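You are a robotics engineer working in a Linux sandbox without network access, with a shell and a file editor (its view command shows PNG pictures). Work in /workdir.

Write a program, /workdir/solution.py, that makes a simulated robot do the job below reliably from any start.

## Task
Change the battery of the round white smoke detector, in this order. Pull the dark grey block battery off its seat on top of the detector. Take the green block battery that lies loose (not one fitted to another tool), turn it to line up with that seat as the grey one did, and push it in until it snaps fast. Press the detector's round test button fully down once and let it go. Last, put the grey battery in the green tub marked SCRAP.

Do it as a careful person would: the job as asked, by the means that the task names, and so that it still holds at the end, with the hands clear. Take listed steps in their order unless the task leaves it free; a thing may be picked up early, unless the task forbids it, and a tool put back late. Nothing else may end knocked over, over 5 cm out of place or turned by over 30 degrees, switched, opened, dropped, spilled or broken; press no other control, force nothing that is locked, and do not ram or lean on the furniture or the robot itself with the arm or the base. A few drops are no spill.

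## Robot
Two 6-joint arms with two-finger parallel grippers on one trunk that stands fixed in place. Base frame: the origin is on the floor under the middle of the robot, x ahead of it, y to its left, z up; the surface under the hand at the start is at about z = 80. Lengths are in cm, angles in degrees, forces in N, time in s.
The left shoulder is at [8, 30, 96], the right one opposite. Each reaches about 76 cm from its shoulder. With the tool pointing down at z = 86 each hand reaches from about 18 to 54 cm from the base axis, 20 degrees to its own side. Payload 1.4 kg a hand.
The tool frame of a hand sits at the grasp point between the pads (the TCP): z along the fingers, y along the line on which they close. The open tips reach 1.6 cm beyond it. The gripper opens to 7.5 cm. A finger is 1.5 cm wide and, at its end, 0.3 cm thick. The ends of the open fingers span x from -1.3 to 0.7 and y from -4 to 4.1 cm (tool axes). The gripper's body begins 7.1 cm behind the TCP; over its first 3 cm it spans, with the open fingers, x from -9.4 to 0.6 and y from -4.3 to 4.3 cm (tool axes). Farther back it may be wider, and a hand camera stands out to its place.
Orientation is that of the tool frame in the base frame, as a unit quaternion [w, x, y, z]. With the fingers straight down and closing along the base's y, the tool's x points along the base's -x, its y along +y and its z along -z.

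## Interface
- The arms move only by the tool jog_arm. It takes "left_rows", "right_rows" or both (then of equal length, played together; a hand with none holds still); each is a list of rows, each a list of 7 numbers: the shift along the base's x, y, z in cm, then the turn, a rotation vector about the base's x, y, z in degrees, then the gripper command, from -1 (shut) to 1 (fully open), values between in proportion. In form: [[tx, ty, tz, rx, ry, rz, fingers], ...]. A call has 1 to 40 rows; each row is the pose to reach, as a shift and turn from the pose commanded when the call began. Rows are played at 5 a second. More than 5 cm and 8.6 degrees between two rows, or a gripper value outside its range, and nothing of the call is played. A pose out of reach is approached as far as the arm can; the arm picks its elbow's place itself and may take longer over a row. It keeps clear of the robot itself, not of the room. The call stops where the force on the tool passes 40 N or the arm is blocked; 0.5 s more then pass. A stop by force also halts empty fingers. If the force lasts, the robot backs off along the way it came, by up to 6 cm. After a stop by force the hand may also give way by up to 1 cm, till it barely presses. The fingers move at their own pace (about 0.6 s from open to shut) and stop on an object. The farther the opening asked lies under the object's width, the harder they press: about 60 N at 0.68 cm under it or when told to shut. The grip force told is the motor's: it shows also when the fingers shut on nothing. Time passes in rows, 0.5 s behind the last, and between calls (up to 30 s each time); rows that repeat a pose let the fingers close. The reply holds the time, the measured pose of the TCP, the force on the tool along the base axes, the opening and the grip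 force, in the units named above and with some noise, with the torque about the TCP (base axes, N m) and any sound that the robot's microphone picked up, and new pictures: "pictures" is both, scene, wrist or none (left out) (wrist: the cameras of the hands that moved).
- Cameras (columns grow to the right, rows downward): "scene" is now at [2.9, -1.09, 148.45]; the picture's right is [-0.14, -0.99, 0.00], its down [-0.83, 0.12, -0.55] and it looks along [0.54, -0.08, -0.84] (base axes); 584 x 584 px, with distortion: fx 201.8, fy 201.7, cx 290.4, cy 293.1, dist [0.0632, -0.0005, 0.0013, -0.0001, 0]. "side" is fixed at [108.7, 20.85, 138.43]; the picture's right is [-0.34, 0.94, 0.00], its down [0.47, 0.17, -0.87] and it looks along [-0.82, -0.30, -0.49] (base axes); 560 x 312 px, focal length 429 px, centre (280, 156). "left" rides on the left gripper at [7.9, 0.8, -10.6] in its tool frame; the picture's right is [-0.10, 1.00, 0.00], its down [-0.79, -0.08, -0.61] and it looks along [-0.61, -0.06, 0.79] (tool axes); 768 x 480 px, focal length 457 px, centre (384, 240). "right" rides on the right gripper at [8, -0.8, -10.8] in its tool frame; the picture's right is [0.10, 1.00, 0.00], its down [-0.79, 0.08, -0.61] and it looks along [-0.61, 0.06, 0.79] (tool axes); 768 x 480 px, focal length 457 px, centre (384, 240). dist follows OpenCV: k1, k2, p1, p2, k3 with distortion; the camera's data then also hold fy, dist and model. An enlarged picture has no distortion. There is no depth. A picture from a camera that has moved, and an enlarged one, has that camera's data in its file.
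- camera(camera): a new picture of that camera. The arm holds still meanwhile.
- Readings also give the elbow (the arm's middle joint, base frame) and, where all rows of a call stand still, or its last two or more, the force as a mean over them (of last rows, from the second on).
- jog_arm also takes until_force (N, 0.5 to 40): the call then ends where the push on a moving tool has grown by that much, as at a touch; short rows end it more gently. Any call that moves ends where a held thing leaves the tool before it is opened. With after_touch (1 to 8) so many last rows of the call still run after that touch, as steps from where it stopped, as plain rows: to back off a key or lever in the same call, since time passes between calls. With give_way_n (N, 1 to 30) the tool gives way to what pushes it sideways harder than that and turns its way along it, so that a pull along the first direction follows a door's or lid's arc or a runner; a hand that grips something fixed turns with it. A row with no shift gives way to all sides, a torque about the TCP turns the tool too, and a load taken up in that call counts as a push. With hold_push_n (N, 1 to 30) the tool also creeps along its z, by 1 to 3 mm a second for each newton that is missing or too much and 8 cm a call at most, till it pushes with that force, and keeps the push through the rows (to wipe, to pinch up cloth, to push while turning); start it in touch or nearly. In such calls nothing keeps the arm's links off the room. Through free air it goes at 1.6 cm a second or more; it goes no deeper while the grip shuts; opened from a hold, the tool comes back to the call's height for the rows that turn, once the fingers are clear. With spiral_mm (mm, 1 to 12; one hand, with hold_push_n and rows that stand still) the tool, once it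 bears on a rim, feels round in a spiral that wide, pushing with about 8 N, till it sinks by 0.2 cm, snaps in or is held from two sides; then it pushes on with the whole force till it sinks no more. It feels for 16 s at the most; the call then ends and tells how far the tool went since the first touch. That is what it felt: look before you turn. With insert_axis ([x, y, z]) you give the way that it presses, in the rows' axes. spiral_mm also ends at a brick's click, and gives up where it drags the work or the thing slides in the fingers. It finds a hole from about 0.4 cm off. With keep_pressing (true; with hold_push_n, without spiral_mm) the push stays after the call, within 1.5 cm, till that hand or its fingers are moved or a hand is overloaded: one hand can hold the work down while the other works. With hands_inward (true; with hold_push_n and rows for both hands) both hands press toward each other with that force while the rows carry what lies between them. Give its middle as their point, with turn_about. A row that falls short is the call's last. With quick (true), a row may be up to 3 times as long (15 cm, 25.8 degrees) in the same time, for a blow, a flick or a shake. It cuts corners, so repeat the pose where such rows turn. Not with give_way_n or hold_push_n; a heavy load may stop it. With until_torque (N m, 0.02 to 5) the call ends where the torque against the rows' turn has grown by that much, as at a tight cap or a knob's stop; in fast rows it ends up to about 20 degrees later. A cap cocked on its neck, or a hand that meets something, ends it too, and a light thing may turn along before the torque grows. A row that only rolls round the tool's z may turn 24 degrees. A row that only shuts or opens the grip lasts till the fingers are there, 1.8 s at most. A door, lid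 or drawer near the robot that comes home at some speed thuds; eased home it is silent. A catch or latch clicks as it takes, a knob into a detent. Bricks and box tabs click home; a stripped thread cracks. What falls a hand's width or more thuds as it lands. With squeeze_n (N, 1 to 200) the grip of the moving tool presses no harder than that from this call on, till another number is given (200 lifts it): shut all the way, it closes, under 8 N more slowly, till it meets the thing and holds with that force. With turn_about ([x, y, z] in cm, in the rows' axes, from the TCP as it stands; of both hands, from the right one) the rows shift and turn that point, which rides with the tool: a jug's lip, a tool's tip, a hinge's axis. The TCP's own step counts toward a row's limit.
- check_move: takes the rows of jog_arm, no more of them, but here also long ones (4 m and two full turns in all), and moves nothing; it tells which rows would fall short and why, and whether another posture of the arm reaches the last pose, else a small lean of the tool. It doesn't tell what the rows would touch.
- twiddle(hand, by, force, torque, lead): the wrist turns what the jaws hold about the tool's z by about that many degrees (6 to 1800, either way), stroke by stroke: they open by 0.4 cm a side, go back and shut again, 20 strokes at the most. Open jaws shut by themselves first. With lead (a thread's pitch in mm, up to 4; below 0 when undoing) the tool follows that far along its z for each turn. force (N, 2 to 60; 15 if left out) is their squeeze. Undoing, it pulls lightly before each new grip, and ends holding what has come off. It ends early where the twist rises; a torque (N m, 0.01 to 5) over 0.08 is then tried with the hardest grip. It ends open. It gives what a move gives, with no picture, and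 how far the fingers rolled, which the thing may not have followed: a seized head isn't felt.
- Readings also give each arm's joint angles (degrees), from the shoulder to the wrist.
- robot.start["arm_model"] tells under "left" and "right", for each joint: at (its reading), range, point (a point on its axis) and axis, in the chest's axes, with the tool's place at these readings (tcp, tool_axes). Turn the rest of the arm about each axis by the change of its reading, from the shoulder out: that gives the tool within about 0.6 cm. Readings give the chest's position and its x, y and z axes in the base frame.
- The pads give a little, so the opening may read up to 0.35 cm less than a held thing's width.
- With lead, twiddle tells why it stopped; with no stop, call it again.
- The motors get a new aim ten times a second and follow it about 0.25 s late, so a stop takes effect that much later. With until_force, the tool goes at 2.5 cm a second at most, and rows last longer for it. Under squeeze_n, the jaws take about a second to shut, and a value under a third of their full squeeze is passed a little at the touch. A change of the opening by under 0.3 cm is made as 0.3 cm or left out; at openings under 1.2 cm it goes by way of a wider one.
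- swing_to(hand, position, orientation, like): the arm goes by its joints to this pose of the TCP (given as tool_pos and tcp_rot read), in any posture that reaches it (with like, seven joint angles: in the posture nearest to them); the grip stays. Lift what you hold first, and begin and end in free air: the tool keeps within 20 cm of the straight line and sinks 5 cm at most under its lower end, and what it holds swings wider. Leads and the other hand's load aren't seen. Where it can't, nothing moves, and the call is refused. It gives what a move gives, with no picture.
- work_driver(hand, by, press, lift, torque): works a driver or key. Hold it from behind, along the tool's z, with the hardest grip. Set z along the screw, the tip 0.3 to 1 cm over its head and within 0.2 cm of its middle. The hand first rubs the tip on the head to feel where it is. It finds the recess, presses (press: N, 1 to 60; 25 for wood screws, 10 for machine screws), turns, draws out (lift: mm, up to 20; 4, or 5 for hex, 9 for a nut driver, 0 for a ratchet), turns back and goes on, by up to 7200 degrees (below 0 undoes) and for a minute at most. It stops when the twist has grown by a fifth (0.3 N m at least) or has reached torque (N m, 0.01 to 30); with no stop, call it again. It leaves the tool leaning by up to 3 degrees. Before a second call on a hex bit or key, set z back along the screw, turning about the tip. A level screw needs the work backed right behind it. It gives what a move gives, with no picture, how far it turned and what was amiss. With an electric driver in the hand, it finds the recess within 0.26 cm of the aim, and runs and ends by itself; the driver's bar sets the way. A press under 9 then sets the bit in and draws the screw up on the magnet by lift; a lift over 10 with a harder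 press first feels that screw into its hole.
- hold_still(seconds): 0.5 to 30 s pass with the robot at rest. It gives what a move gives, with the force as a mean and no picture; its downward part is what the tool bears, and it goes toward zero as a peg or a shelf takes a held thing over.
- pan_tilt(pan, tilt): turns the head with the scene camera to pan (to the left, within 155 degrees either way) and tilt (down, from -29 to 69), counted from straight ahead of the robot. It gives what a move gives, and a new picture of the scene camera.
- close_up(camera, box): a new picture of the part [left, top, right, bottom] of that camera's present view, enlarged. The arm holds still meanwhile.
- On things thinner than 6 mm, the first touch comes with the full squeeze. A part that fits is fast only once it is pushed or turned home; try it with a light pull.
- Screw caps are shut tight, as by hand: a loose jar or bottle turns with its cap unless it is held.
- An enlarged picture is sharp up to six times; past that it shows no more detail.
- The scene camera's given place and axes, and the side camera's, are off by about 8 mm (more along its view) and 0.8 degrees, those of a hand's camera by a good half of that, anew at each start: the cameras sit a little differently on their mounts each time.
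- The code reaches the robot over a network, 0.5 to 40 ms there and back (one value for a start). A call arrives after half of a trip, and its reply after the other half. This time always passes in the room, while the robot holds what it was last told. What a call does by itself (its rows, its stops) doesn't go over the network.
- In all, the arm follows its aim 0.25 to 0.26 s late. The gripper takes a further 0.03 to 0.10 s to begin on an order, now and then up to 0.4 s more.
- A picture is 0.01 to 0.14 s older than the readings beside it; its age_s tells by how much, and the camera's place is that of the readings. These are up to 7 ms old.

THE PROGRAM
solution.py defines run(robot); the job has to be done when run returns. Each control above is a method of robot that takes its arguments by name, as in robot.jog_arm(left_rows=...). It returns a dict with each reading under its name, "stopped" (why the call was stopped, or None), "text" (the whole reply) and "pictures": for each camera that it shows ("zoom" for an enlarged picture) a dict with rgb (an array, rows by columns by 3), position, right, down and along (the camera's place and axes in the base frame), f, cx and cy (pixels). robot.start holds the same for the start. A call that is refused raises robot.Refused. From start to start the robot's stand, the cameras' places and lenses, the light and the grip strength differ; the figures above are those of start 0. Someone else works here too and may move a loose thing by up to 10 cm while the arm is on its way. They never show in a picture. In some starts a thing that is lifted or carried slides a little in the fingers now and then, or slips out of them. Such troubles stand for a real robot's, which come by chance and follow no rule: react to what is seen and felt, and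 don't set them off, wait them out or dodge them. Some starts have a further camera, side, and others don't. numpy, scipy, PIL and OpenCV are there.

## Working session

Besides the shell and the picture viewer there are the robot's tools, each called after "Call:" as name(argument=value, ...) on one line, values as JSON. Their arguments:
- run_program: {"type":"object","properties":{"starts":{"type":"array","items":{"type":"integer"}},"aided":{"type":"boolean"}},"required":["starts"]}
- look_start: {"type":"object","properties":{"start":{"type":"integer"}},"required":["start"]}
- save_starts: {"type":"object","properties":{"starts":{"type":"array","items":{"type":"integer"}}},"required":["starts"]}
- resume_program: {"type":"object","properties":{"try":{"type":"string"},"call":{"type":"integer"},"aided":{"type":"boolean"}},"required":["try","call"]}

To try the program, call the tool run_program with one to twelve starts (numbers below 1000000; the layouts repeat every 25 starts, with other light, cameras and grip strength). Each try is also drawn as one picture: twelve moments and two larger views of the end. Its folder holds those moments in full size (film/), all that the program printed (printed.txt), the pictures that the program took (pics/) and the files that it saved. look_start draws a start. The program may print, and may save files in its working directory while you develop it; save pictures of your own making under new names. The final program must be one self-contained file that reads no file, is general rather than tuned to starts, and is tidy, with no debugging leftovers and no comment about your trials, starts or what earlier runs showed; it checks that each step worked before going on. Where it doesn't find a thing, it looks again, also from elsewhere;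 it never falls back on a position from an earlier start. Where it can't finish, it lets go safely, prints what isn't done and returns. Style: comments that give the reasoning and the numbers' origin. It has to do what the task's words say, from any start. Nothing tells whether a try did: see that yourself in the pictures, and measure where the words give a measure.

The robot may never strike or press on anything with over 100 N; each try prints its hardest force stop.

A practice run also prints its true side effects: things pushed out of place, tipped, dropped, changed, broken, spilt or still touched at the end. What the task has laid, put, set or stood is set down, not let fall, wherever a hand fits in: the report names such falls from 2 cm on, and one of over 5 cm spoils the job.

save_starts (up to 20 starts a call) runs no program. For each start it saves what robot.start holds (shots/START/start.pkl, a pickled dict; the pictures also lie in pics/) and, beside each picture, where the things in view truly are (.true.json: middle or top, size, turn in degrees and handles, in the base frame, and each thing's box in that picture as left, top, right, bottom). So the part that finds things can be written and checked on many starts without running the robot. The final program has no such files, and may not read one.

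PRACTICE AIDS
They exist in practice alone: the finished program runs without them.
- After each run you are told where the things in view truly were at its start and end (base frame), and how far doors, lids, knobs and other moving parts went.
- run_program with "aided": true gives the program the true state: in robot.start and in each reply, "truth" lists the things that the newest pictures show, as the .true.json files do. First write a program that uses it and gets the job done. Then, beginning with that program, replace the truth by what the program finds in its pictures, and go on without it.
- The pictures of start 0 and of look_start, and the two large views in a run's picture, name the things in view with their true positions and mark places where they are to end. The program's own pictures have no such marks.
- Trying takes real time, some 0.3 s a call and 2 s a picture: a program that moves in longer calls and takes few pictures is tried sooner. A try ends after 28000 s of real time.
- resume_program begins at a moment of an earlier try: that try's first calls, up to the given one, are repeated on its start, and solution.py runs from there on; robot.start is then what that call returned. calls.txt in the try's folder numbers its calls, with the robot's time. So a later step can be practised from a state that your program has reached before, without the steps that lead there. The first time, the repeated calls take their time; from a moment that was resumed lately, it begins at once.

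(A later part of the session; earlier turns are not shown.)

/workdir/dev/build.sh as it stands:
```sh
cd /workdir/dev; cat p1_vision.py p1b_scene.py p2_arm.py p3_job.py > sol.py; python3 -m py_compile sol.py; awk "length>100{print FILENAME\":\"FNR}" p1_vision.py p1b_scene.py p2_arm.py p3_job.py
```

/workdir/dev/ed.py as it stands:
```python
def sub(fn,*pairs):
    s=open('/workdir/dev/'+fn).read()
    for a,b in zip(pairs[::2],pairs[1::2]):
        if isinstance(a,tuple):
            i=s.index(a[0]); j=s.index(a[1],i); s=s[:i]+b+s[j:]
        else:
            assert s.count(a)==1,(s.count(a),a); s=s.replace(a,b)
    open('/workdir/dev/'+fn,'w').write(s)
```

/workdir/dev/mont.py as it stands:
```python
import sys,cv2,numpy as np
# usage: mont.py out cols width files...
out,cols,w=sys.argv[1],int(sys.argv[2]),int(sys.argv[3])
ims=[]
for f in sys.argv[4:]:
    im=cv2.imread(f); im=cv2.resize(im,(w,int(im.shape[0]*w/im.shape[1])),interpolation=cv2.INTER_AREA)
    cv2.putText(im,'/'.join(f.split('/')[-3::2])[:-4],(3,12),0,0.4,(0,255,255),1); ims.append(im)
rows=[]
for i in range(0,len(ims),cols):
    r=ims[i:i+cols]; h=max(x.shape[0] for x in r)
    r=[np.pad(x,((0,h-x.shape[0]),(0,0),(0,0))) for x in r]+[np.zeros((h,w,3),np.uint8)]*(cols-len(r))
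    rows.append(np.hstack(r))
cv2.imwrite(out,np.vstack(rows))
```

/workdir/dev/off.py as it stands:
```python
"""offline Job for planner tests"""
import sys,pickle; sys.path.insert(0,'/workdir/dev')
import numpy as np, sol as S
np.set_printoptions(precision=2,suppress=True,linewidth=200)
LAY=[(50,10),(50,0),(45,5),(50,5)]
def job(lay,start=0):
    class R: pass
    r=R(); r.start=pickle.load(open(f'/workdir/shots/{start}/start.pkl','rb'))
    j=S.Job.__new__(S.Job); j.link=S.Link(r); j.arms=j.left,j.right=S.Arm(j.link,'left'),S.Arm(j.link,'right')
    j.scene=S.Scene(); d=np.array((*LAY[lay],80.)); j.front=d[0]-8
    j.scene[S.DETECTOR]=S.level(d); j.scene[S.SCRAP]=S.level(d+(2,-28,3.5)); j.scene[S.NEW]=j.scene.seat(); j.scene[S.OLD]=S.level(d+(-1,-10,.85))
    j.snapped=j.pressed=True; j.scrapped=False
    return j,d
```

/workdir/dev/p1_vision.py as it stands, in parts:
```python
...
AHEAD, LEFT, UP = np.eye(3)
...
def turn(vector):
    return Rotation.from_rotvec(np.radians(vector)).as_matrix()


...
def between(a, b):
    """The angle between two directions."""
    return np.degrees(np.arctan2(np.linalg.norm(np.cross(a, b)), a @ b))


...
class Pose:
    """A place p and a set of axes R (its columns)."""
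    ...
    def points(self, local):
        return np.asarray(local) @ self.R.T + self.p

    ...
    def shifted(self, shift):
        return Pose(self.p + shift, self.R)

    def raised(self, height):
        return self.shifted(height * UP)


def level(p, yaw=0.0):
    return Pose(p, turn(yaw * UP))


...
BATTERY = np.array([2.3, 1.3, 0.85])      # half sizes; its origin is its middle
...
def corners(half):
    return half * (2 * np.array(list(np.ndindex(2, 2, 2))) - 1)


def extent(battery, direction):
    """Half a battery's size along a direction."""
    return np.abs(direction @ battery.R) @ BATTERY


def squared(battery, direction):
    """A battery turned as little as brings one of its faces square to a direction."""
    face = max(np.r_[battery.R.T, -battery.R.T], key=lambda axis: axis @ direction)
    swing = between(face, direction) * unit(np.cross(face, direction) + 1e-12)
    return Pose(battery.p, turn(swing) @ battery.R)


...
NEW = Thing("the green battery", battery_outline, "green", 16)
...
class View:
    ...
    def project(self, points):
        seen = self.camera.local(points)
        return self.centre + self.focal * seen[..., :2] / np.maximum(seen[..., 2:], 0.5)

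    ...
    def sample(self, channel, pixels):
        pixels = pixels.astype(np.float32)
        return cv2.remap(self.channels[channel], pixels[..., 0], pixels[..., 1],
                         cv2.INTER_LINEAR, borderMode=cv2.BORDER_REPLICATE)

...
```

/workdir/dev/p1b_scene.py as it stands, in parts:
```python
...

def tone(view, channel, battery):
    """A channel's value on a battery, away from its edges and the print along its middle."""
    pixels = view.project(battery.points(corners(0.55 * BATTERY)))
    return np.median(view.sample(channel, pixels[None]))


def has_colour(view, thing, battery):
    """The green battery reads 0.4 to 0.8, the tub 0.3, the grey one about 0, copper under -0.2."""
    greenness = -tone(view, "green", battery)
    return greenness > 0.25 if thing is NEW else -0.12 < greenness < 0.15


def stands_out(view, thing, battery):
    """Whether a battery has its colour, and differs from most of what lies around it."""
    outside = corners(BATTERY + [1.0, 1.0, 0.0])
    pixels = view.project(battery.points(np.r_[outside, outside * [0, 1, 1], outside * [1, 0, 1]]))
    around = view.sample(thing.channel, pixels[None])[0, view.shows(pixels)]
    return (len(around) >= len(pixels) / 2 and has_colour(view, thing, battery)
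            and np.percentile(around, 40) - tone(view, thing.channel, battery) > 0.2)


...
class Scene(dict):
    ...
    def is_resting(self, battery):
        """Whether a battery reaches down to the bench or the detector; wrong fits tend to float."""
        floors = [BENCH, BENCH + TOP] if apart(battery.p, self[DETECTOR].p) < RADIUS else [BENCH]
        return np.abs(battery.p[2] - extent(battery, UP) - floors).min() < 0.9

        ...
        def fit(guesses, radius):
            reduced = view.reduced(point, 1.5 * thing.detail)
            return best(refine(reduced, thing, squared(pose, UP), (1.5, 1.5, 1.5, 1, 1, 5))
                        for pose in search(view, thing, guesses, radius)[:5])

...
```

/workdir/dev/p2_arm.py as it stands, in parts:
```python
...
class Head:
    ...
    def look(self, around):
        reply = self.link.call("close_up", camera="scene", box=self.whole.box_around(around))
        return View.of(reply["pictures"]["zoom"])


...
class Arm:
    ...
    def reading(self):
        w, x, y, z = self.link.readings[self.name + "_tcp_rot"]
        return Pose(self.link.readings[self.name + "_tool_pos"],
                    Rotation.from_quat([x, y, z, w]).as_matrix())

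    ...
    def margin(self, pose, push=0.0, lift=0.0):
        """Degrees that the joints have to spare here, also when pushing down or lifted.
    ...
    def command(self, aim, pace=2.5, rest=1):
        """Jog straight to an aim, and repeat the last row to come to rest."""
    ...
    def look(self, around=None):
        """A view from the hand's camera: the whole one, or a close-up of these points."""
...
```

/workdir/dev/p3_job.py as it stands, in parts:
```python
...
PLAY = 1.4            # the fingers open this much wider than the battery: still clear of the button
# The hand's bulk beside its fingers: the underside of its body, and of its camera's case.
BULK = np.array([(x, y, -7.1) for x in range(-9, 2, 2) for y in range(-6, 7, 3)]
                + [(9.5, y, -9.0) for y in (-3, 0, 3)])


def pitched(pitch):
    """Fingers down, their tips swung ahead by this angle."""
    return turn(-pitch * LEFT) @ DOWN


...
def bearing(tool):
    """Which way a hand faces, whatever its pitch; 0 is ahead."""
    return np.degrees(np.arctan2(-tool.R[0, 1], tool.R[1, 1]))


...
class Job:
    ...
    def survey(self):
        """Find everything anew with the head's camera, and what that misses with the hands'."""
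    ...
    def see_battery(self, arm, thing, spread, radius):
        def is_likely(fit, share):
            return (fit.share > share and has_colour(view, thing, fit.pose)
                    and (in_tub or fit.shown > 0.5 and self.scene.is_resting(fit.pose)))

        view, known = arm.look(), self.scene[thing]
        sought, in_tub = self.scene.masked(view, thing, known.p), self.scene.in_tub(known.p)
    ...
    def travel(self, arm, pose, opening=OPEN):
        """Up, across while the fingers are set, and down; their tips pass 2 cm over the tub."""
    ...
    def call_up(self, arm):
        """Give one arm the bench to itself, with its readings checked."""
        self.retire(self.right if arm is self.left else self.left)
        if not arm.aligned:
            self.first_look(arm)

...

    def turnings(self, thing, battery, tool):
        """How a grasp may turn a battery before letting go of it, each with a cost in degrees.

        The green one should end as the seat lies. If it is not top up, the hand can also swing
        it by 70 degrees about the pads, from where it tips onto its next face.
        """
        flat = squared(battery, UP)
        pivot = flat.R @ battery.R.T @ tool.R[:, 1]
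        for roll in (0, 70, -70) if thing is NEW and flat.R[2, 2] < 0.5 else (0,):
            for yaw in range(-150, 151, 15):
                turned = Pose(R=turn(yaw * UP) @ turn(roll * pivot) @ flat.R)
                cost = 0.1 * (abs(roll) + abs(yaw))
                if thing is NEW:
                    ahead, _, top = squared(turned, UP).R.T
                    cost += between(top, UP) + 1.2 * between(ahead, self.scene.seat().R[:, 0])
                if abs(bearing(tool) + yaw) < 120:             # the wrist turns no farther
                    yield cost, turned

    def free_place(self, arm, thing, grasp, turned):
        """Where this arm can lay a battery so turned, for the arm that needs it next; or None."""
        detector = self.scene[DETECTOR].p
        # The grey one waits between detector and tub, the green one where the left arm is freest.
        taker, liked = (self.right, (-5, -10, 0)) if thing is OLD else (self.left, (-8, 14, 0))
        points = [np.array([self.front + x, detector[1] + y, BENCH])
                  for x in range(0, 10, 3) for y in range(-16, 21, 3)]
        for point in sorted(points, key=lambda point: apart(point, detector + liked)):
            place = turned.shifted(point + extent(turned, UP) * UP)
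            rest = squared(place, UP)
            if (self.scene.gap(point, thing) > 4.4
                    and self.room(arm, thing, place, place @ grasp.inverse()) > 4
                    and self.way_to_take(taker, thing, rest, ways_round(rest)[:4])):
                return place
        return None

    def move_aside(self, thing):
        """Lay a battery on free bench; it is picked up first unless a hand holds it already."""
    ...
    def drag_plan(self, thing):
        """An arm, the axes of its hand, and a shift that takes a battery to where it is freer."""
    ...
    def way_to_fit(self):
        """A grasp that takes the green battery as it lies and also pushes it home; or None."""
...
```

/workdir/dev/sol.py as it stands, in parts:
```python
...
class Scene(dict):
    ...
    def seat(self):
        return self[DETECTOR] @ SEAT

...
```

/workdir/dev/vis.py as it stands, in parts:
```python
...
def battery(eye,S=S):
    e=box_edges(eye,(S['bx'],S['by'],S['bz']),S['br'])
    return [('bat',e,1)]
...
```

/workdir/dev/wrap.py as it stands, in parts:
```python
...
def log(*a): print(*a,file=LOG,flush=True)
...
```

```bash
cd /workdir; grep -e reach -e FAILED -e '>>' -e '] pick' -e '] carry' -e STOP runs/051_start52/log.txt | cut -c1-200 | head -30; echo; grep -n -e reach -e FAILED -e '>>' -e '] pick' -e '] carry' -e STOP runs/051_start53/log.txt | cut -c1-200 | head -34; grep -h reach runs/051_start5[01]/log.txt
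```

```text
[35 t50] carry ['left', '[38.47 -6.24 80.85] [ 0.   0.  -0.2]']
[50 t67] >> --- placing ('R', (0, 0, 0), (180, 0, 0))
[57 t73] pick ['left', 'the green battery', (0, -1, 22)]
[67 t89] carry ['left', '[35.47 17.58 81.51] [-70.    0.4  -0.6]']
[86 t109] pick ['left', 'the green battery', (0, 1, -30)]
[100 t129]    FAILED settle l [36.28 18.06 83.7 ] err [ 0.22  0.22  1.63  1.01 -1.25  0.29] F [-3.6, 2.2, 13.4]
[100 t129] >> setback: the left hand does not get to its place
[108 t136] pick ['left', 'the green battery', (2, 1, 22)]
[118 t151] carry ['left', '[35.47 17.56 81.3 ] [-90.   -2.4   2.4]']
[139 t168] pick ['left', 'the green battery', (0, 1, -30)]
[153 t188]    FAILED settle l [35.52 17.07 83.76] err [ 0.12  0.2   1.63  0.87 -0.82  0.08] F [-1.1, 0.9, 14.1]
[153 t188] >> setback: the left hand does not get to its place
[161 t194] pick ['left', 'the green battery', (2, 1, 22)]
[171 t209] carry ['left', '[35.47 17.53 81.3 ] [-90.   -2.4   2.4]']
[193 t227] pick ['left', 'the green battery', (0, 1, -30)]
[206 t246]    FAILED settle l [35.41 17.17 83.8 ] err [ 0.09  0.26  1.67  1.02 -1.04  0.29] F [-0.9, -0.1, 13.7]
[206 t246] >> setback: the left hand does not get to its place
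[214 t253] pick ['left', 'the green battery', (2, 1, 22)]
[225 t269] carry ['left', '[35.47 17.5  81.3 ] [-90.   -2.7   2.7]']
[247 t287] pick ['left', 'the green battery', (0, 1, -30)]
[261 t307]    FAILED settle l [35.48 17.01 83.8 ] err [ 0.11  0.24  1.7   0.95 -0.64 -0.09] F [-2.8, 0.4, 13.9]
[261 t307] >> setback: the left hand does not get to its place
[269 t314] pick ['left', 'the green battery', (2, 1, 22)]
[280 t329] carry ['left', '[35.47 17.47 81.3 ] [-90.   -3.5   3.5]']
[301 t347] pick ['left', 'the green battery', (0, 1, -30)]
[315 t367]    FAILED settle l [35.48 17.01 83.72] err [ 0.19  0.15  1.57  0.64 -0.99  0.01] F [0.6, 0.3, 14.4]
[315 t367] >> setback: the left hand does not get to its place
[315 t367] >> GAVE UP
[323 t374] >> done: pull off the grey battery
[323 t374] take ['left', 'the green battery', <bound method Job.way_to_fit of <sol.Job object at 0x7ff3e91b5e80>>]

35:[39 t55] carry ['left', '[44.69 -6.21 80.85] [ 0.  -0.  -1.8]']
40:[54 t73] >> --- placing ('R', (0, 0, 0), (0, 90, 0))
50:[61 t81] pick ['left', 'the green battery', (1, 1, 40)]
60:[70 t96] >> setback: the green battery is not where it was
70:[77 t100] pick ['left', 'the green battery', (1, 1, 22)]
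80:[86 t116] carry ['left', '[41.69 15.04 82.45] [-36.2  63.3  51.6]']
93:[107 t137] pick ['left', 'the green battery', (2, 1, 22)]
103:[117 t152] carry ['left', '[41.69 18.03 82.3 ] [-4.9 89.9  4.9]']
115:[141 t174] >> --- TEST ('R', (0, 0, 0), (0, 90, 0)) [42.2, 18.8, 82.3] y-176.0 t90
123:[146 t174] take ['left', 'the green battery', <bound method Job.way_to_fit of <sol.Job object at 0x7f474f7bde80>>]
125:[146 t174] pick ['left', 'the green battery', (2, 1, -30)]
133:[151 t188] >> setback: the green battery is not where it was
142:[158 t194] take ['left', 'the green battery', <bound method Job.way_to_fit of <sol.Job object at 0x7f474f7bde80>>]
144:[158 t194] pick ['left', 'the green battery', (2, -1, -30)]
154:[167 t212] carry ['left', '[41.69 18.04 82.01] [ 87.9  20.4 -10.9]']
167:[187 t232] pick ['left', 'the green battery', (0, 1, -30)]
175:[201 t253]    FAILED settle l [41.42 17.63 82.33] err [ 0.23  0.07  1.15  0.2  -1.09 -0.12] F [-1.1, -0.5, 9.9]
176:[201 t253] >> setback: the left hand does not get to its place
185:[209 t260] take ['left', 'the green battery', <bound method Job.way_to_fit of <sol.Job object at 0x7f474f7bde80>>]
187:[209 t260] pick ['left', 'the green battery', (2, -1, 22)]
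197:[218 t274] carry ['left', '[41.69 18.03 81.3 ] [89.9 -6.  -6. ]']
210:[240 t293] pick ['left', 'the green battery', (0, -1, 30)]
220:[250 t309] carry ['left', '[41.69 18.03 81.24] [20.  -1.3 -7.4]']
232:[270 t330] pick ['left', 'the green battery', (1, 1, 22)]
242:[279 t342] >> --- HELD [42.1, 18.6, 80.9] y4.0 t0
243:[279 t342] carry ['left', '[43.73 18.02 80.85] [0. 0. 0.]']
255:[301 t361] >> --- OK [43.7, 18.5, 80.8] y1.0 t0 det [50.0, 5.0, 81.5] y0.0 t0
256:[301 t361] >> --- placing ('drop', -6, 2, 4.0)
264:[306 t361] take ['left', 'the green battery', <bound method Job.way_to_fit of <sol.Job object at 0x7f474f7bde80>>]
265:[306 t361] pick ['left', 'the green battery', (1, 1, 22)]
275:[315 t375] carry ['left', '[43.73  6.02 84.85] [0. 0. 0.]']
277:[320 t381] >> --- TEST ('drop', -6, 2, 4.0) [38.6, 7.8, 80.8] y159.0 t180
287:[328 t385] take ['left', 'the green battery', <bound method Job.way_to_fit of <sol.Job object at 0x7f474f7bde80>>]
289:[328 t385] pick ['left', 'the green battery', (0, -1, 22)]
```

```bash
cd /workdir; sed -n 160,176p runs/051_start53/log.txt | cut -c1-220; sed -n 50,60p runs/051_start53/log.txt | cut -c1-220; sed -n 125,133p runs/051_start53/log.txt | cut -c1-220;  grep -n -A9 't109\] pick' runs/051_start52/log.txt | cut -c1-220
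```

```text
[182 t232]     parklag left 0.15
[184 t232]   above smoke detector 0.96/1.00 [49.69  4.04 80.  ] [ 0.   0.  -0.7] | true [50.0, 5.0, 81.5] y0.0 t0 o053
[185 t232]   above scrap tub 1.00/1.00 [ 51.29 -23.6   83.5 ] [ 0.  -0.  -0.6] | true [52.0, -23.0, 83.5] y-90.0 t0 o054
[186 t232]   above grey battery 0.90/1.00 [44.73 -5.83 80.85] [ 0.   0.  -0.7] | true [45.1, -5.0, 80.8] y0.0 t0 o055
[187 t232]   above green battery 0.86/1.00 [41.95 17.21 81.3 ] [89.9  5.8  5.8] | true [42.0, 18.3, 81.3] y8.0 t90 o056
[187 t232]     oriented [41.95 17.21 81.3 ] [89.9  5.8  5.8]
[187 t232] move_aside ['the green battery']
[187 t232] pick ['left', 'the green battery', (0, 1, -30)]
[189 t238]   mount left 1.00 [-0.19 -0.07 -0.34] [ 0.3 -0.7  0. ]
[189 t238]   locate smoke detector 0.94/0.96 [49.69  4.04 79.97] [ 0.1  0.  -0.7] d [ 0.  -0.  -0.   0.1  0.   0. ] | true [50.0, 5.0, 81.5] y0.0 t0 o057
[189 t238]     align left [-0.31 -0.07 -0.35] [ 2.7  0.8 -4.2]
[193 t245]   locate green battery 1.00/1.00 [41.26 18.31 80.49] [89.7  5.1  4.7] d [-0.7  1.1 -0.8 -0.2  0.3 -1.1] | true [42.0, 18.3, 81.3] y8.0 t90 o058
[194 t247]    settle l [0.2, 1.5] [41.21 17.96 83.19] err [-0.11  0.13 -0.25  0.23  0.46 -0.18] F [4.9, -3.5, -1.2] w 5.99
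[195 t247]   locate green battery 1.00/1.00 [41.13 18.04 80.42] [90.4  4.8  4.6] d [-0.1 -0.3 -0.1  0.5  0.1 -0.3] | true [42.0, 18.3, 81.3] y8.0 t90 o059
[195 t247] close_on ['left', 'the green battery', (0, 1, -30)]
[201 t253]    FAILED settle l [41.42 17.63 82.33] err [ 0.23  0.07  1.15  0.2  -1.09 -0.12] F [-1.1, -0.5, 9.9]
[201 t253] >> setback: the left hand does not get to its place
[61 t81] pick ['left', 'the green battery', (1, 1, 40)]
[63 t89]   mount left 1.00 [-0.19 -0.07 -0.34] [ 0.3 -0.7  0. ]
[63 t89]   locate smoke detector 0.94/0.98 [49.59  3.9  80.03] [-0.1  0.  -1.5] d [-0.1 -0.1  0.  -0.1  0.  -0.8] | true [50.0, 5.0, 81.5] y0.0 t0 o013
[63 t89]     align left [-0.35 -0.12 -0.38] [ 2.8  0.7 -4.2]
[66 t92]   locate green battery 1.00/1.00 [49.98 17.53 80.89] [-0.1 -1.  -1. ] d [ 0.2  0.7  0.  -0.2 -1.  -0.6] | true [50.0, 18.0, 80.8] y0.0 t0 o014
[69 t96]    settle l [0.2, 1.5] [49.47 17.57 84.26] err [ 0.1   0.02  0.04 -0.02  0.13  0.03] F [-1.9, -0.6, -0.8] w 4.0
[70 t96]   locate green battery 1.00/1.00 [49.95 17.55 80.98] [ 0.  -0.8 -0.9] d [-0.   0.   0.1  0.  -0.8  0.1] | true [50.0, 18.0, 80.8] y0.0 t0 o015
[70 t96]   locate green battery 1.00/1.00 [49.95 17.55 80.98] [ 0.  -0.8 -0.9] d [-0.   0.   0.1  0.  -0.8  0.2] | true [50.0, 18.0, 80.8] y0.0 t0 o016
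[70 t96]   locate green battery 0.61/1.00 [49.62 17.63 80.53] [ 91.   35.6 -14.5] d [-0.4  0.1 -0.4  4.3 31.6 14.3] | true [50.0, 18.0, 80.8] y0.0 t0 o017
[70 t96]   locate green battery 0.52/1.00 [48.69 17.55 80.49] [ 3.2 89.2 -1.4] d [-1.3  0.  -0.4  1.1 -0.8 -2. ] | true [50.0, 18.0, 80.8] y0.0 t0 o018
[70 t96] >> setback: the green battery is not where it was
[146 t174] pick ['left', 'the green battery', (2, 1, -30)]
[148 t182]   mount left 1.00 [-0.19 -0.07 -0.34] [ 0.3 -0.7  0. ]
[148 t182]   locate smoke detector 0.95/0.98 [49.7   4.02 80.01] [-0.   0.  -0.7] d [ 0. -0.  0. -0.  0. -0.] | true [50.0, 5.0, 81.5] y0.0 t0 o041
[148 t182]     align left [-0.31 -0.1  -0.4 ] [ 2.7  0.7 -4.2]
[151 t188]   locate green battery 1.00/1.00 [41.35 18.67 81.24] [-5.5 89.6  5.3] d [-0.8  1.  -1.1 -0.1 -0.3  0.9] | true [42.2, 18.8, 82.3] y-176.0 t90 o042
[151 t188]   locate green battery 1.00/1.00 [41.54 18.58 81.32] [-8.2 84.3  3. ] d [-0.6  0.9 -1.  -3.  -5.7  1.3] | true [42.2, 18.8, 82.3] y-176.0 t90 o043
[151 t188]   locate green battery 0.80/0.72 [40.89 18.48 82.51] [ 53.1  60.8 -71.4] d [ -1.2   0.8   0.2 -15.6  -0.6   0.5] | true [42.2, 18.8, 82.3] y-176.0 t90 o044
[151 t188]   locate green battery 0.44/0.90 [42.74 18.84 82.57] [  10.4 -175.7    0.7] d [ 0.6  1.2  0.3 -0.6  3.9  0.9] | true [42.2, 18.8, 82.3] y-176.0 t90 o045
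[151 t188] >> setback: the green battery is not where it was
74:[86 t109] pick ['left', 'the green battery', (0, 1, -30)]
75-[88 t115]   mount left 0.82 [-0.9  -0.09 -0.04] [ 0.2 -2.5 -0.1]
76-[88 t115]   locate smoke detector 0.94/0.95 [43.52  3.59 80.03] [ 0.   0.  -1.2] d [-0. -0.  0.  0.  0. -0.] | true [45.1, 5.2, 81.5] y-1.0 t0 o020
77-[88 t115]     align left [-1.78 -1.56  0.04] [-1.7 -3.  -0.4]
78-[92 t122]   locate green battery 1.00/1.00 [36.19 18.58 81.26] [-89.3  -1.1   1. ] d [ 0.5 -0.3 -0.   0.7 -0.  -1.6] | true [37.4, 20.1, 81.3] y4.0 t90 o021
79-[93 t123]    settle l [0.2, 1.5] [36.25 18.1  84.13] err [ 0.06 -0.   -0.09  0.08  0.02 -0.09] F [-0.4, -0.2, 1.1] w 6.0
80-[94 t123]   locate green battery 1.00/1.00 [36.06 18.32 81.32] [-89.6  -0.8   0.9] d [-0.1 -0.3  0.1  0.4  0.1 -0.3] | true [37.4, 20.1, 81.3] y4.0 t90 o022
81-[94 t123] close_on ['left', 'the green battery', (0, 1, -30)]
82-[100 t129]    FAILED settle l [36.28 18.06 83.7 ] err [ 0.22  0.22  1.63  1.01 -1.25  0.29] F [-3.6, 2.2, 13.4]
83-[100 t129] >> setback: the left hand does not get to its place
```

```bash
cd /workdir; cat > solution.py <<'E'
import cv2, numpy as np
def run(robot):
    for c in ('scene','left','side'):
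        try:
            p=robot.camera(camera=c)['pictures'][c]; cv2.imwrite(f'v_{c}.png',np.asarray(p['rgb'])[...,::-1])
        except Exception as e: print(c,e)
    p=robot.close_up(camera='scene',box=[130,180,330,380])['pictures']['zoom']; cv2.imwrite('v_zoom.png',np.asarray(p['rgb'])[...,::-1])
    r=robot.hold_still(seconds=0.5); print(r['left_joint angles'],r['left_tool_pos'],r['left_tcp_rot'])
E
```

```text
(no output)
```

Call:
resume_program(try="051_start52", call=100, aided=true)

```text
start 52: the program ran to its end; ended at 130 s after 5 calls; force stops 0; side effects: new cell tipped; smoke detector is still touched; picture: runs/052_start52/film.png
truly, at the start (base frame, cm): smoke detector middle [45.0, 5.0, 81.5], turned 0.0 degrees; smoke detector test button middle [45.0, 2.8, 83.4], slid to -0.0 (shut 0.0, open 0.4); grey block battery middle [45.0, 7.0, 83.9], turned 0.0 degrees; green offcut tub middle [47.0, -23.0, 83.5], turned -90.0 degrees; green block battery middle [45.0, 18.0, 80.8], turned 0.0 degrees; pipe offcut middle [44.2, -26.0, 81.1], turned -81.0 degrees; pipe offcut middle [47.2, -25.9, 81.1], turned -63.0 degrees; pipe offcut middle [44.2, -19.0, 81.1], turned -90.0 degrees; pipe offcut middle [47.2, -18.9, 81.1], turned -72.0 degrees; pipe offcut middle [50.2, -18.9, 81.1], turned -54.0 degrees; fixing batten middle [63.0, 32.0, 82.2], turned -90.0 degrees; sunk screw head middle [63.0, 22.0, 84.4], turned to -0.0 degrees (shut 0.0, open 360.0); stud offcut middle [63.0, 7.0, 83.1], turned -90.0 degrees; skirting sample middle [62.5, -21.0, 85.9], turned -90.0 degrees; oak moulding middle [62.0, -44.0, 84.0], turned -90.0 degrees; claw hammer middle [75.8, 26.3, 81.6], turned -90.0 degrees
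truly, at the end (base frame, cm): smoke detector middle [45.1, 5.2, 81.5], turned -1.0 degrees; smoke detector test button middle [45.1, 3.0, 83.4], slid to -0.0 (shut 0.0, open 0.4); grey block battery middle [40.0, -4.6, 80.8], turned 0.0 degrees; green offcut tub middle [47.0, -23.0, 83.5], turned -90.0 degrees; green block battery middle [37.4, 20.1, 81.3], turned 4.0 degrees; pipe offcut middle [44.2, -26.0, 81.1], turned -81.0 degrees; sunk screw head middle [63.0, 22.0, 84.4], turned to -0.0 degrees (shut 0.0, open 360.0); pipe offcut middle [47.2, -25.9, 81.1], turned -63.0 degrees; fixing batten middle [63.0, 32.0, 82.2], turned -90.0 degrees; middle screw middle [63.0, 32.0, 85.3], slid to -0.0 (shut 0.0, open 2.2); stud offcut middle [63.0, 7.0, 83.1], turned -90.0 degrees; middle screw head middle [63.0, 32.0, 86.6], turned to -0.0 degrees (shut 0.0, open 360.0); proud nail middle [63.0, 7.0, 87.3], slid to 0.0 (shut 0.0, open 1.6); pipe offcut middle [44.2, -19.0, 81.1], turned -90.0 degrees; pipe offcut middle [47.2, -18.9, 81.1], turned -72.0 degrees; pipe offcut middle [50.2, -18.9, 81.1], turned -54.0 degrees
truly, parts that move: smoke detector test button slides from 0 (shut) to 4 (open) mm: -0 at the start, -0 to -0 on the way, -0 at the end; sunk screw head turns from 0 (shut) to 360 (open) degrees: -0 at the start, -0 to -0 on the way, -0 at the end; glue gun switch turns from -8 (shut) to 8 (open) degrees: -8 at the start, -8 to -8 on the way, -8 at the end; drill driver chuck turns from 0 (shut) to 360 (open) degrees: -0 at the start, -0 to -0 on the way, -0 at the end; glue gun trigger slides from 0 (shut) to 12 (open) mm: -0 at the start, -0 to -0 on the way, -0 at the end; middle screw slides from 0 (shut) to 22 (open) mm: -0 at the start,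 -0 to -0 on the way, -0 at the end; middle screw head turns from 0 (shut) to 360 (open) degrees: -0 at the start, -0 to -0 on the way, -0 at the end; proud nail slides from 0 (shut) to 16 (open) mm: 0 at the start, 0 to 0 on the way, 0 at the end
[35.2, 45.6, 0.0, 87.4, 69.2, 114.7, -48.7] [38.05, 19.56, 83.65] [-0.212, 0.671, 0.686, 0.186]
```

```bash
cd /workdir; ls runs/052_start52 runs/052_start52/film; python3 dev/mont.py view/a.jpg 2 700 runs/052_start52/v_*.png
```

```text
runs/052_start52:
calls.txt
film
film.png
pics
printed.txt
solution.py
v_left.png
v_scene.png
v_side.png
v_zoom.png

runs/052_start52/film:
00_0s.png
01_12s.png
02_24s.png
03_36s.png
04_50s.png
05_61s.png
06_78s.png
07_89s.png
08_100s.png
09_115s.png
10_128s.png
11_130s.png
```

View /workdir/view/a.jpg

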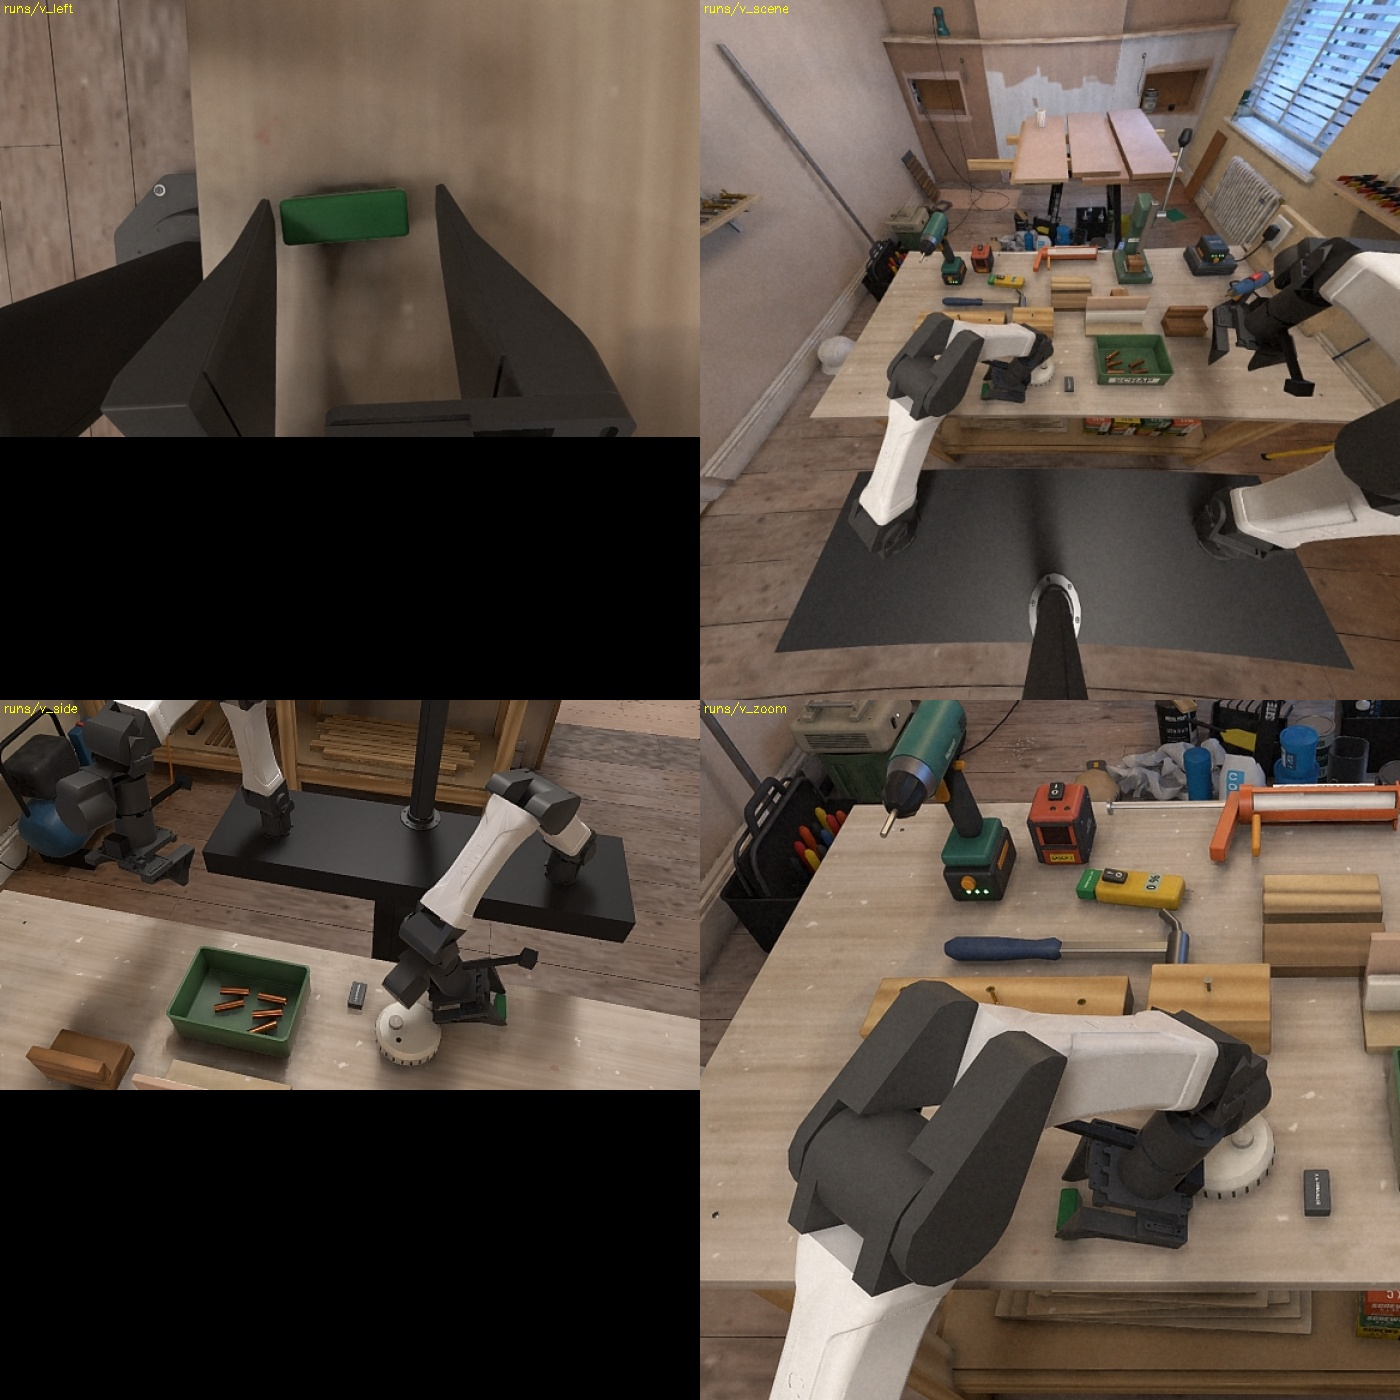

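```bash
cd /workdir; grep -h -B2 -A4 -e 't89\] carry' runs/051_start52/log.txt | cut -c1-200;  grep -h -A4 -e 't212\] carry' -e 't309\] carry' -e 't116\] carry' runs/051_start53/log.txt | cut -c1-200
cat > solution.py <<'E'
import sys; sys.path.insert(0,'/workdir/dev')
import wrap, scen, numpy as np, cv2
from wrap import S
def main(robot):
    j=S.Job(robot); j.survey(); a=j.left; j.call_up(a)
    for opening in (6.0,):
      for pitch in (0,-20,-30,-40,-50,35,45,55):
        pose=S.Pose((41,30,80),S.turn(-90*S.UP)@S.pitched(pitch))
        if a.margin(pose.raised(3),lift=5)<0: pose=S.Pose((41,30,80),S.turn(90*S.UP)@S.pitched(pitch))
        wrap.log('margin',a.margin(pose.raised(3),lift=5))
        try:
            j.travel(a,pose.raised(7.5),opening)
            hs=[a.reading().p[2]]
            while len(hs)<4 or hs[-3]-hs[-1]>0.25:
                a.command(a.aim.raised(-0.45),rest=0); hs.append(a.reading().p[2])
            p=a.pose(); S.print(pitch,'bearing',S.bearing(p).round(),'z',(p.p[2]-80).round(2),'true pitch',np.degrees(np.arcsin(-p.R[2,0])).round(1))
            a.command(a.reading().raised(3))
        except S.Setback as e: S.print(pitch,e)
    j.travel(a,S.Pose((45,30,92),S.turn(-90*S.UP)@S.pitched(0)),4.0)
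    v=j.head.look(a.pose().points(S.corners(np.array([12.,9,9]))+(-2,0,-5))); cv2.imwrite('v_a.png',v.rgb[...,::-1])
def run(robot): wrap.run(robot,main)
E
```

```text
[66 t88]    settle l [0.12] [42.95 15.97 81.9 ] err [-0.04 -0.05 -0.04 -0.11 -0.07  0.06] F [-1.1, 0.9, 2.9] w 6.0
[67 t89]    fingers l [0.0] [43.01 15.98 81.91] err  F [0.2, 0.8, 1.7] w 4.52
[67 t89] carry ['left', '[35.47 17.58 81.51] [-70.    0.4  -0.6]']
[71 t96]    settle l [0.15] [35.48 18.56 84.49] err [-0.    0.01 -0.02  0.18  0.15 -0.22] F [0.7, -0.4, -3.5] w 4.52
[76 t100]    touch_down l [] [35.56 18.56 83.11] err [ 0.08  0.01  0.8  -0.31 -0.25  0.23] F [-1.6, 0.4, 6.6] w 4.52
[76 t100] release ['left']
[78 t102]    fingers l [5.92] [35.28 18.49 83.27] err  F [-2.0, -0.4, 2.0] w 5.89
[86 t116] carry ['left', '[41.69 15.04 82.45] [-36.2  63.3  51.6]']
[90 t123]    settle l [0.15] [42.13 15.88 85.21] err [-0.07 -0.03 -0.24  0.06  0.57  0.29] F [0.4, 0.4, -2.7] w 2.51
[97 t129]    touch_down l [] [42.39 15.93 83.44] err [ 0.19  0.02  0.19  0.02 -0.65 -0.01] F [-3.9, -1.9, 3.8] w 2.51
[97 t129] release ['left']
[99 t131]    fingers l [3.9099999999999997] [42.53 15.83 83.58] err  F [0.7, 0.5, 1.3] w 3.89
--
[167 t212] carry ['left', '[41.69 18.04 82.01] [ 87.9  20.4 -10.9]']
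[170 t219]    settle l [0.15] [42.   18.11 84.45] err [-0.08  0.03 -0.11  0.08  0.12 -0.16] F [1.0, 0.5, -2.0] w 1.59
[177 t225]    touch_down l [] [42.47 17.76 82.45] err [ 0.39 -0.32  0.09 -0.37 -1.12 -0.24] F [1.5, -0.3, 5.9] w 1.59
[177 t225] release ['left']
[179 t227]    fingers l [2.99] [42.58 17.81 82.51] err  F [0.1, -0.3, 2.3] w 3.0
--
[250 t309] carry ['left', '[41.69 18.03 81.24] [20.  -1.3 -7.4]']
[253 t315]    settle l [0.15] [41.68 18.74 84.02] err [-0.09  0.05 -0.2   0.2   0.31 -0.13] F [2.2, -1.4, -2.4] w 4.54
[260 t320]    touch_down l [] [41.77 18.7  82.13] err [-0.    0.01  0.11  0.19 -0.12  0.1 ] F [-3.5, -1.4, 5.7] w 4.54
[260 t320] release ['left']
[262 t323]    fingers l [5.9399999999999995] [41.86 18.67 82.22] err  F [0.5, -0.7, 1.3] w 5.94
```

Call:
run_program(starts=[1], aided=true)

```text
start 1: the program ran to its end; ended at 140 s after 150 calls; force stops 0; side effects: none; picture: runs/053_start1/film.png
truly, at the start (base frame, cm): smoke detector middle [50.0, 0.0, 81.5], turned 0.0 degrees; smoke detector test button middle [50.0, -2.2, 83.4], slid to -0.0 (shut 0.0, open 0.4); grey block battery middle [50.0, 2.0, 83.9], turned 0.0 degrees; green offcut tub middle [52.0, -28.0, 83.5], turned -90.0 degrees; pipe offcut middle [49.2, -31.0, 81.1], turned -81.0 degrees; pipe offcut middle [49.2, -24.0, 81.1], turned -90.0 degrees; pipe offcut middle [52.2, -30.9, 81.1], turned -63.0 degrees; pipe offcut middle [52.2, -23.9, 81.1], turned -72.0 degrees; pipe offcut middle [55.2, -23.9, 81.1], turned -54.0 degrees; green block battery middle [50.0, 13.0, 80.8], turned 0.0 degrees; fixing batten middle [68.0, 27.0, 82.2], turned -90.0 degrees; skirting sample middle [67.5, -26.0, 85.9], turned -90.0 degrees; oak moulding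 middle [67.0, -49.0, 84.0], turned -90.0 degrees; stud offcut middle [68.0, 2.0, 83.1], turned -90.0 degrees; dowel joint block middle [81.0, -30.0, 82.0], turned -90.0 degrees; claw hammer middle [80.8, 21.3, 81.6], turned -90.0 degrees
truly, at the end (base frame, cm): smoke detector middle [50.0, 0.0, 81.5], turned 0.0 degrees; smoke detector test button middle [50.0, -2.2, 83.4], slid to -0.0 (shut 0.0, open 0.4); grey block battery middle [50.0, 2.0, 83.9], turned 0.0 degrees; green offcut tub middle [52.0, -28.0, 83.5], turned -90.0 degrees; green block battery middle [50.0, 13.0, 80.8], turned 0.0 degrees; middle screw head middle [68.0, 27.0, 86.6], turned to -0.0 degrees (shut 0.0, open 360.0); middle screw middle [68.0, 27.0, 85.3], slid to -0.0 (shut 0.0, open 2.2); fixing batten middle [68.0, 27.0, 82.2], turned -90.0 degrees; pipe offcut middle [49.2, -31.0, 81.1], turned -81.0 degrees; pipe offcut middle [52.2, -30.9, 81.1], turned -63.0 degrees; pipe offcut middle [49.2, -24.0, 81.1], turned -90.0 degrees; pipe offcut middle [52.2, -23.9, 81.1], turned -72.0 degrees; pipe offcut middle [55.2, -23.9, 81.1], turned -54.0 degrees; proud nail middle [68.0, 2.0, 87.3], slid to 0.0 (shut 0.0, open 1.6); claw hammer middle [80.8, 21.3, 81.6], turned -90.0 degrees; stud offcut middle [68.0, 2.0, 83.1], turned -90.0 degrees
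truly, parts that move: smoke detector test button slides from 0 (shut) to 4 (open) mm: -0 at the start, -0 to -0 on the way, -0 at the end; fluted dowel slides from 0 (shut) to 25 (open) mm: 0 at the start, 0 to 0 on the way, 0 at the end; left screw head turns from 0 (shut) to 360 (open) degrees: -0 at the start, -0 to -0 on the way, -0 at the end; middle screw head turns from 0 (shut) to 360 (open) degrees: -0 at the start, -0 to -0 on the way, -0 at the end; sunk screw head turns from 0 (shut) to 360 (open) degrees: -0 at the start, -0 to -0 on the way, -0 at the end; middle screw slides from 0 (shut) to 22 (open) mm: -0 at the start, -0 to -0 on the way, -0 at the end; proud nail slides from 0 (shut) to 16 (open) mm: 0 at the start, 0 to 0 on the way, 0 at the end
0 bearing -90.0 z 1.32 true pitch -0.0
-20 bearing -90.0 z 1.31 true pitch -20.8
-30 bearing -90.0 z 1.28 true pitch -31.0
-40 bearing -90.0 z 1.4 true pitch -39.9
-50 bearing -90.0 z 3.2 true pitch -50.1
35 bearing -90.0 z 1.59 true pitch 35.1
45 bearing -90.0 z 1.52 true pitch 45.3
55 the left arm does not reach that far
```

```bash
cd /workdir/dev; cat > /tmp/e.py <<'E'
from ed import sub
sub('p3_job.py','''# The hand's bulk beside its fingers: the underside of its body, and of its camera's case.
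BULK = np.array([(x, y, -7.1) for x in range(-9, 2, 2) for y in range(-6, 7, 3)]
                + [(9.5, y, -9.0) for y in (-3, 0, 3)])
''','''# The hand's bulk beside its fingers: the underside of its body, and of its camera's case. The
# body's far edge gets 1.5 cm more, as that is how much it dips if the hand is a few degrees off.
BULK = np.array([(x, y, -7.1) for x in range(-7, 2, 2) for y in range(-6, 7, 3)]
                + [(-10.5, y, -5.3) for y in range(-6, 7, 2)]
                + [(9.5, y, -9.0) for y in (-3, 0, 3)])
''','''            return (fit.share > share and has_colour(view, thing, fit.pose)
                    and (in_tub or fit.shown > 0.5 and self.scene.is_resting(fit.pose)))
''','''            return (fit.share > share and has_colour(view, thing, fit.pose)
                    and (in_tub or fit.shown * fit.share > 0.95
                         or fit.shown > 0.5 and self.scene.is_resting(fit.pose)))
''')
sub('p1b_scene.py','''def tone(view, channel, battery):
    """A channel's value on a battery, away from its edges and the print along its middle."""
    pixels = view.project(battery.points(corners(0.55 * BATTERY)))
    return np.median(view.sample(channel, pixels[None]))
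''','''def tone(view, thing, battery, channel):
    """A channel's value on a battery, away from its edges and the print along its middle.

    Glare can bleach the green one's whole top, so there the deepest quarter counts.
    """
    pixels = view.project(battery.points(corners(0.55 * BATTERY)))
    return np.percentile(view.sample(channel, pixels[None]), 25 if thing is NEW else 50)
''','''-tone(view, "green", battery)''','''-tone(view, thing, battery, "green")''',
'''np.percentile(around, 40) - tone(view, thing.channel, battery) > 0.2)''','''np.percentile(around, 40) - tone(view, thing, battery, thing.channel) > 0.2)''')
E
PYTHONPATH=. python3 /tmp/e.py; sh build.sh; cat t14.py; cat > t15.py <<'E'
"""offline: green in every stance -> number of moves until it can be fitted"""
from off import *
import itertools
for lay in range(4):
  for name,R in (('side',(90,0,0)),('side2',(-90,0,0)),('down',(180,0,0)),('end',(0,90,0)),('end2',(0,-90,0)),('flat',(0,0,0))):
    out=[]
    for (x,y),yaw in itertools.product(((-3,9),(2,9),(-7,3)),(0,90,160)):
        j,d=job(lay); j.scene[S.OLD]=S.level(d+(-5,-10,.85))
        p=S.Pose(d+(x,y,0),S.turn(yaw*S.UP)@S.turn(np.array(R,float))); j.scene[S.NEW]=p.raised(S.extent(p,S.UP))
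        j.pick=lambda *a:None; j.carry=lambda *a:None
        def sd(arm,place): q=S.squared(place,S.UP); j.scene[S.NEW]=S.Pose((*q.p[:2],80+S.extent(q,S.UP)),q.R)
        j.set_down=sd
        def dc(thing): j.scene[thing]=j.scene[thing].shifted(j.drag_plan(thing)[2])
        j.drag_clear=dc
        try:
            for n in range(7):
                if j.way_to_fit(): break
                j.move_aside(S.NEW)
            out.append(str(n) if n<6 else 'X')
        except S.Setback: out.append('S')
    print(lay,name,' '.join(out),flush=True)
E
time python3 t15.py
```

```text
from off import *
from multiprocessing import Pool
class Done(Exception): pass
def one(a):
    lay,yaw,x=a; j,d=job(lay); row=''
    def pick(arm,t,w): raise Done(arm.name[0].upper() if arm is j.left else 'm')
    j.pick=pick
    def drag(t):
        p=j.drag_plan(t); raise Done('d' if p[0] is j.right else 'D')
    j.drag_clear=drag
    for y in np.arange(-1,-16.1,-1.5):
        b=S.level(d+(x,y,.85),yaw); j.scene[S.OLD]=b
        edge=np.concatenate([S.line(p,q,S.UP,.3)[:,0] for p,q in zip(S.corners(S.BATTERY)[[0,2,6,4]],S.corners(S.BATTERY)[[2,6,4,0]])])
        if j.scene.gap(b.points(edge),S.OLD)<1e-6: row+=' '; continue
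        w=j.way_to_take(j.right,S.OLD,b)
        if w: row+='.' if w.axis==1 else 'o'; continue
        try: j.move_aside(S.OLD)
        except Done as e: row+=str(e)
        except S.Setback: row+='X'
    return row
if __name__=='__main__':
  xs=range(7,-8,-3)
  with Pool() as p:
    for yaw in (0,30,90):
        R=p.map(one,[(lay,yaw,x) for x in xs for lay in range(4)])
        print('yaw',yaw)
        for i,x in enumerate(xs): print(f'{x:4d}',*R[4*i:4*i+4],sep=' | ')
0 side X X 1 X X 3 X X 2
0 side2 1 1 2 1 2 2 2 1 3
0 down 2 2 3 2 3 3 3 2 2
0 end X 1 1 X 1 1 X 2 1
0 end2 1 X 3 1 X 4 1 X 4
0 flat 0 0 1 0 0 1 0 1 1
1 side X X 1 X X 1 X X X
1 side2 1 1 2 1 2 2 2 1 2
1 down 2 2 X 2 3 X 3 2 2
1 end X 1 1 X 1 1 X 2 1
1 end2 1 X X 1 X X 1 X X
1 flat 0 0 1 0 1 1 0 1 1
2 side X X 1 X X 1 X X X
2 side2 1 1 2 1 2 2 2 1 2
2 down 2 2 X 2 3 X 3 2 2
2 end X 1 1 X 1 1 X 2 1
Still running in the background as job /tmp/bash_jobs.1000/a4f76cb46930 (pid 8835).
```

```bash
cd /workdir/dev; kill -- -$(cat /tmp/bash_jobs.1000/a4f76cb46930/pid); nproc; cat > /tmp/e.py <<'E'
from ed import sub
import re
s=open('p3_job.py').read()
a=s.index('    def turnings(self'); b=s.index('    def free_place(self')
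new='''    def disorder(self, battery):
        """How far the green battery lies from fitting; each roll that it needs outweighs any turn.

        It is rolled best by a hand that faces ahead, which takes its length or width across.
        """
        ahead, _, top = squared(battery, UP).R.T
        if top[2] > 0.5:
            return between(ahead, self.scene.seat().R[:, 0])
        rolls, axis = (1, top) if top[2] > -0.5 else (2, ahead)
        return 200 * rolls + min(between(axis, AHEAD), between(axis, -AHEAD))

    def turnings(self, thing, battery, tool):
        """How a grasp may turn a battery before letting go of it, each with a cost in degrees.

        The hand can also swing the green one by 70 degrees about the pads, from where it tips
        onto its next face.
        """
        flat = squared(battery, UP)
        pivot = flat.R @ battery.R.T @ tool.R[:, 1]
        for roll in (0, 70, -70) if thing is NEW and flat.R[2, 2] < 0.5 else (0,):
            if between(turn(roll * pivot) @ tool.R[:, 2], -UP) > 47:   # its bulk meets the bench
                continue
            for yaw in range(-150, 151, 15):
                turned = Pose(R=turn(yaw * UP) @ turn(roll * pivot) @ flat.R)
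                if abs(bearing(tool) + yaw) < 120:             # the wrist turns no farther
                    yield 0.1 * abs(yaw) + (self.disorder(turned) if thing is NEW else 0), turned

'''
open('p3_job.py','w').write(s[:a]+new+s[b:])
E
PYTHONPATH=. python3 /tmp/e.py; sh build.sh; cat > t15.py <<'E'
"""offline: green in every stance -> number of moves until it can be fitted"""
from off import *
import itertools,time
from multiprocessing import Pool
ST=dict(side=(90,0,0),side2=(-90,0,0),down=(180,0,0),end=(0,90,0),end2=(0,-90,0),flat=(0,0,0))
def one(a):
    lay,name=a; R=ST[name]; out=[]; t=time.time()
    for (x,y),yaw in itertools.product(((-3,9),(-7,3)),(0,90,160)):
        j,d=job(lay); j.scene[S.OLD]=S.level(d+(-5,-10,.85))
        p=S.Pose(d+(x,y,0),S.turn(yaw*S.UP)@S.turn(np.array(R,float))); j.scene[S.NEW]=p.raised(S.extent(p,S.UP))
        j.pick=lambda *a:None; j.carry=lambda *a:None
        def sd(arm,place): q=S.squared(place,S.UP); j.scene[S.NEW]=S.Pose((*q.p[:2],80+S.extent(q,S.UP)),q.R)
        j.set_down=sd
        def dc(thing): j.scene[thing]=j.scene[thing].shifted(j.drag_plan(thing)[2])
        j.drag_clear=dc
        try:
            for n in range(7):
                if j.way_to_fit(): break
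                j.move_aside(S.NEW)
            out.append(str(n) if n<6 else 'X')
        except S.Setback: out.append('S')
    return f"{lay} {name:6s} {' '.join(out)} {time.time()-t:.0f}s"
if __name__=='__main__':
    with Pool() as p:
        for r in p.imap(one,[(l,n) for l in range(4) for n in ST]): print(r,flush=True)
E
OMP_NUM_THREADS=1 timeout 550 python3 t15.py
```

```text
2
0 side   X X 1 X X X 15s
0 side2  1 1 2 X 1 2 7s
0 down   X X X 2 2 2 21s
0 end    X 1 1 X X 1 10s
0 end2   1 X X 1 X X 16s
0 flat   0 0 1 0 1 1 2s
1 side   X X 1 X X X 15s
1 side2  1 1 2 X 1 2 7s
1 down   X X X 2 2 X 24s
1 end    X 1 1 X X 1 10s
1 end2   1 X X 1 X X 17s
1 flat   0 0 1 0 1 1 4s
2 side   X X 1 X X X 16s
2 side2  1 1 2 X 1 2 7s
2 down   X X X 2 2 X 22s
2 end    X 1 1 X X 1 11s
2 end2   1 X X 1 X X 16s
2 flat   0 0 1 0 1 1 4s
3 side   X X 1 X X X 16s
3 side2  1 1 2 X 1 2 6s
3 down   X X X 2 2 X 25s
3 end    X 1 1 X X 1 12s
3 end2   1 X X 1 X X 17s
3 flat   0 0 1 0 1 1 4s
```

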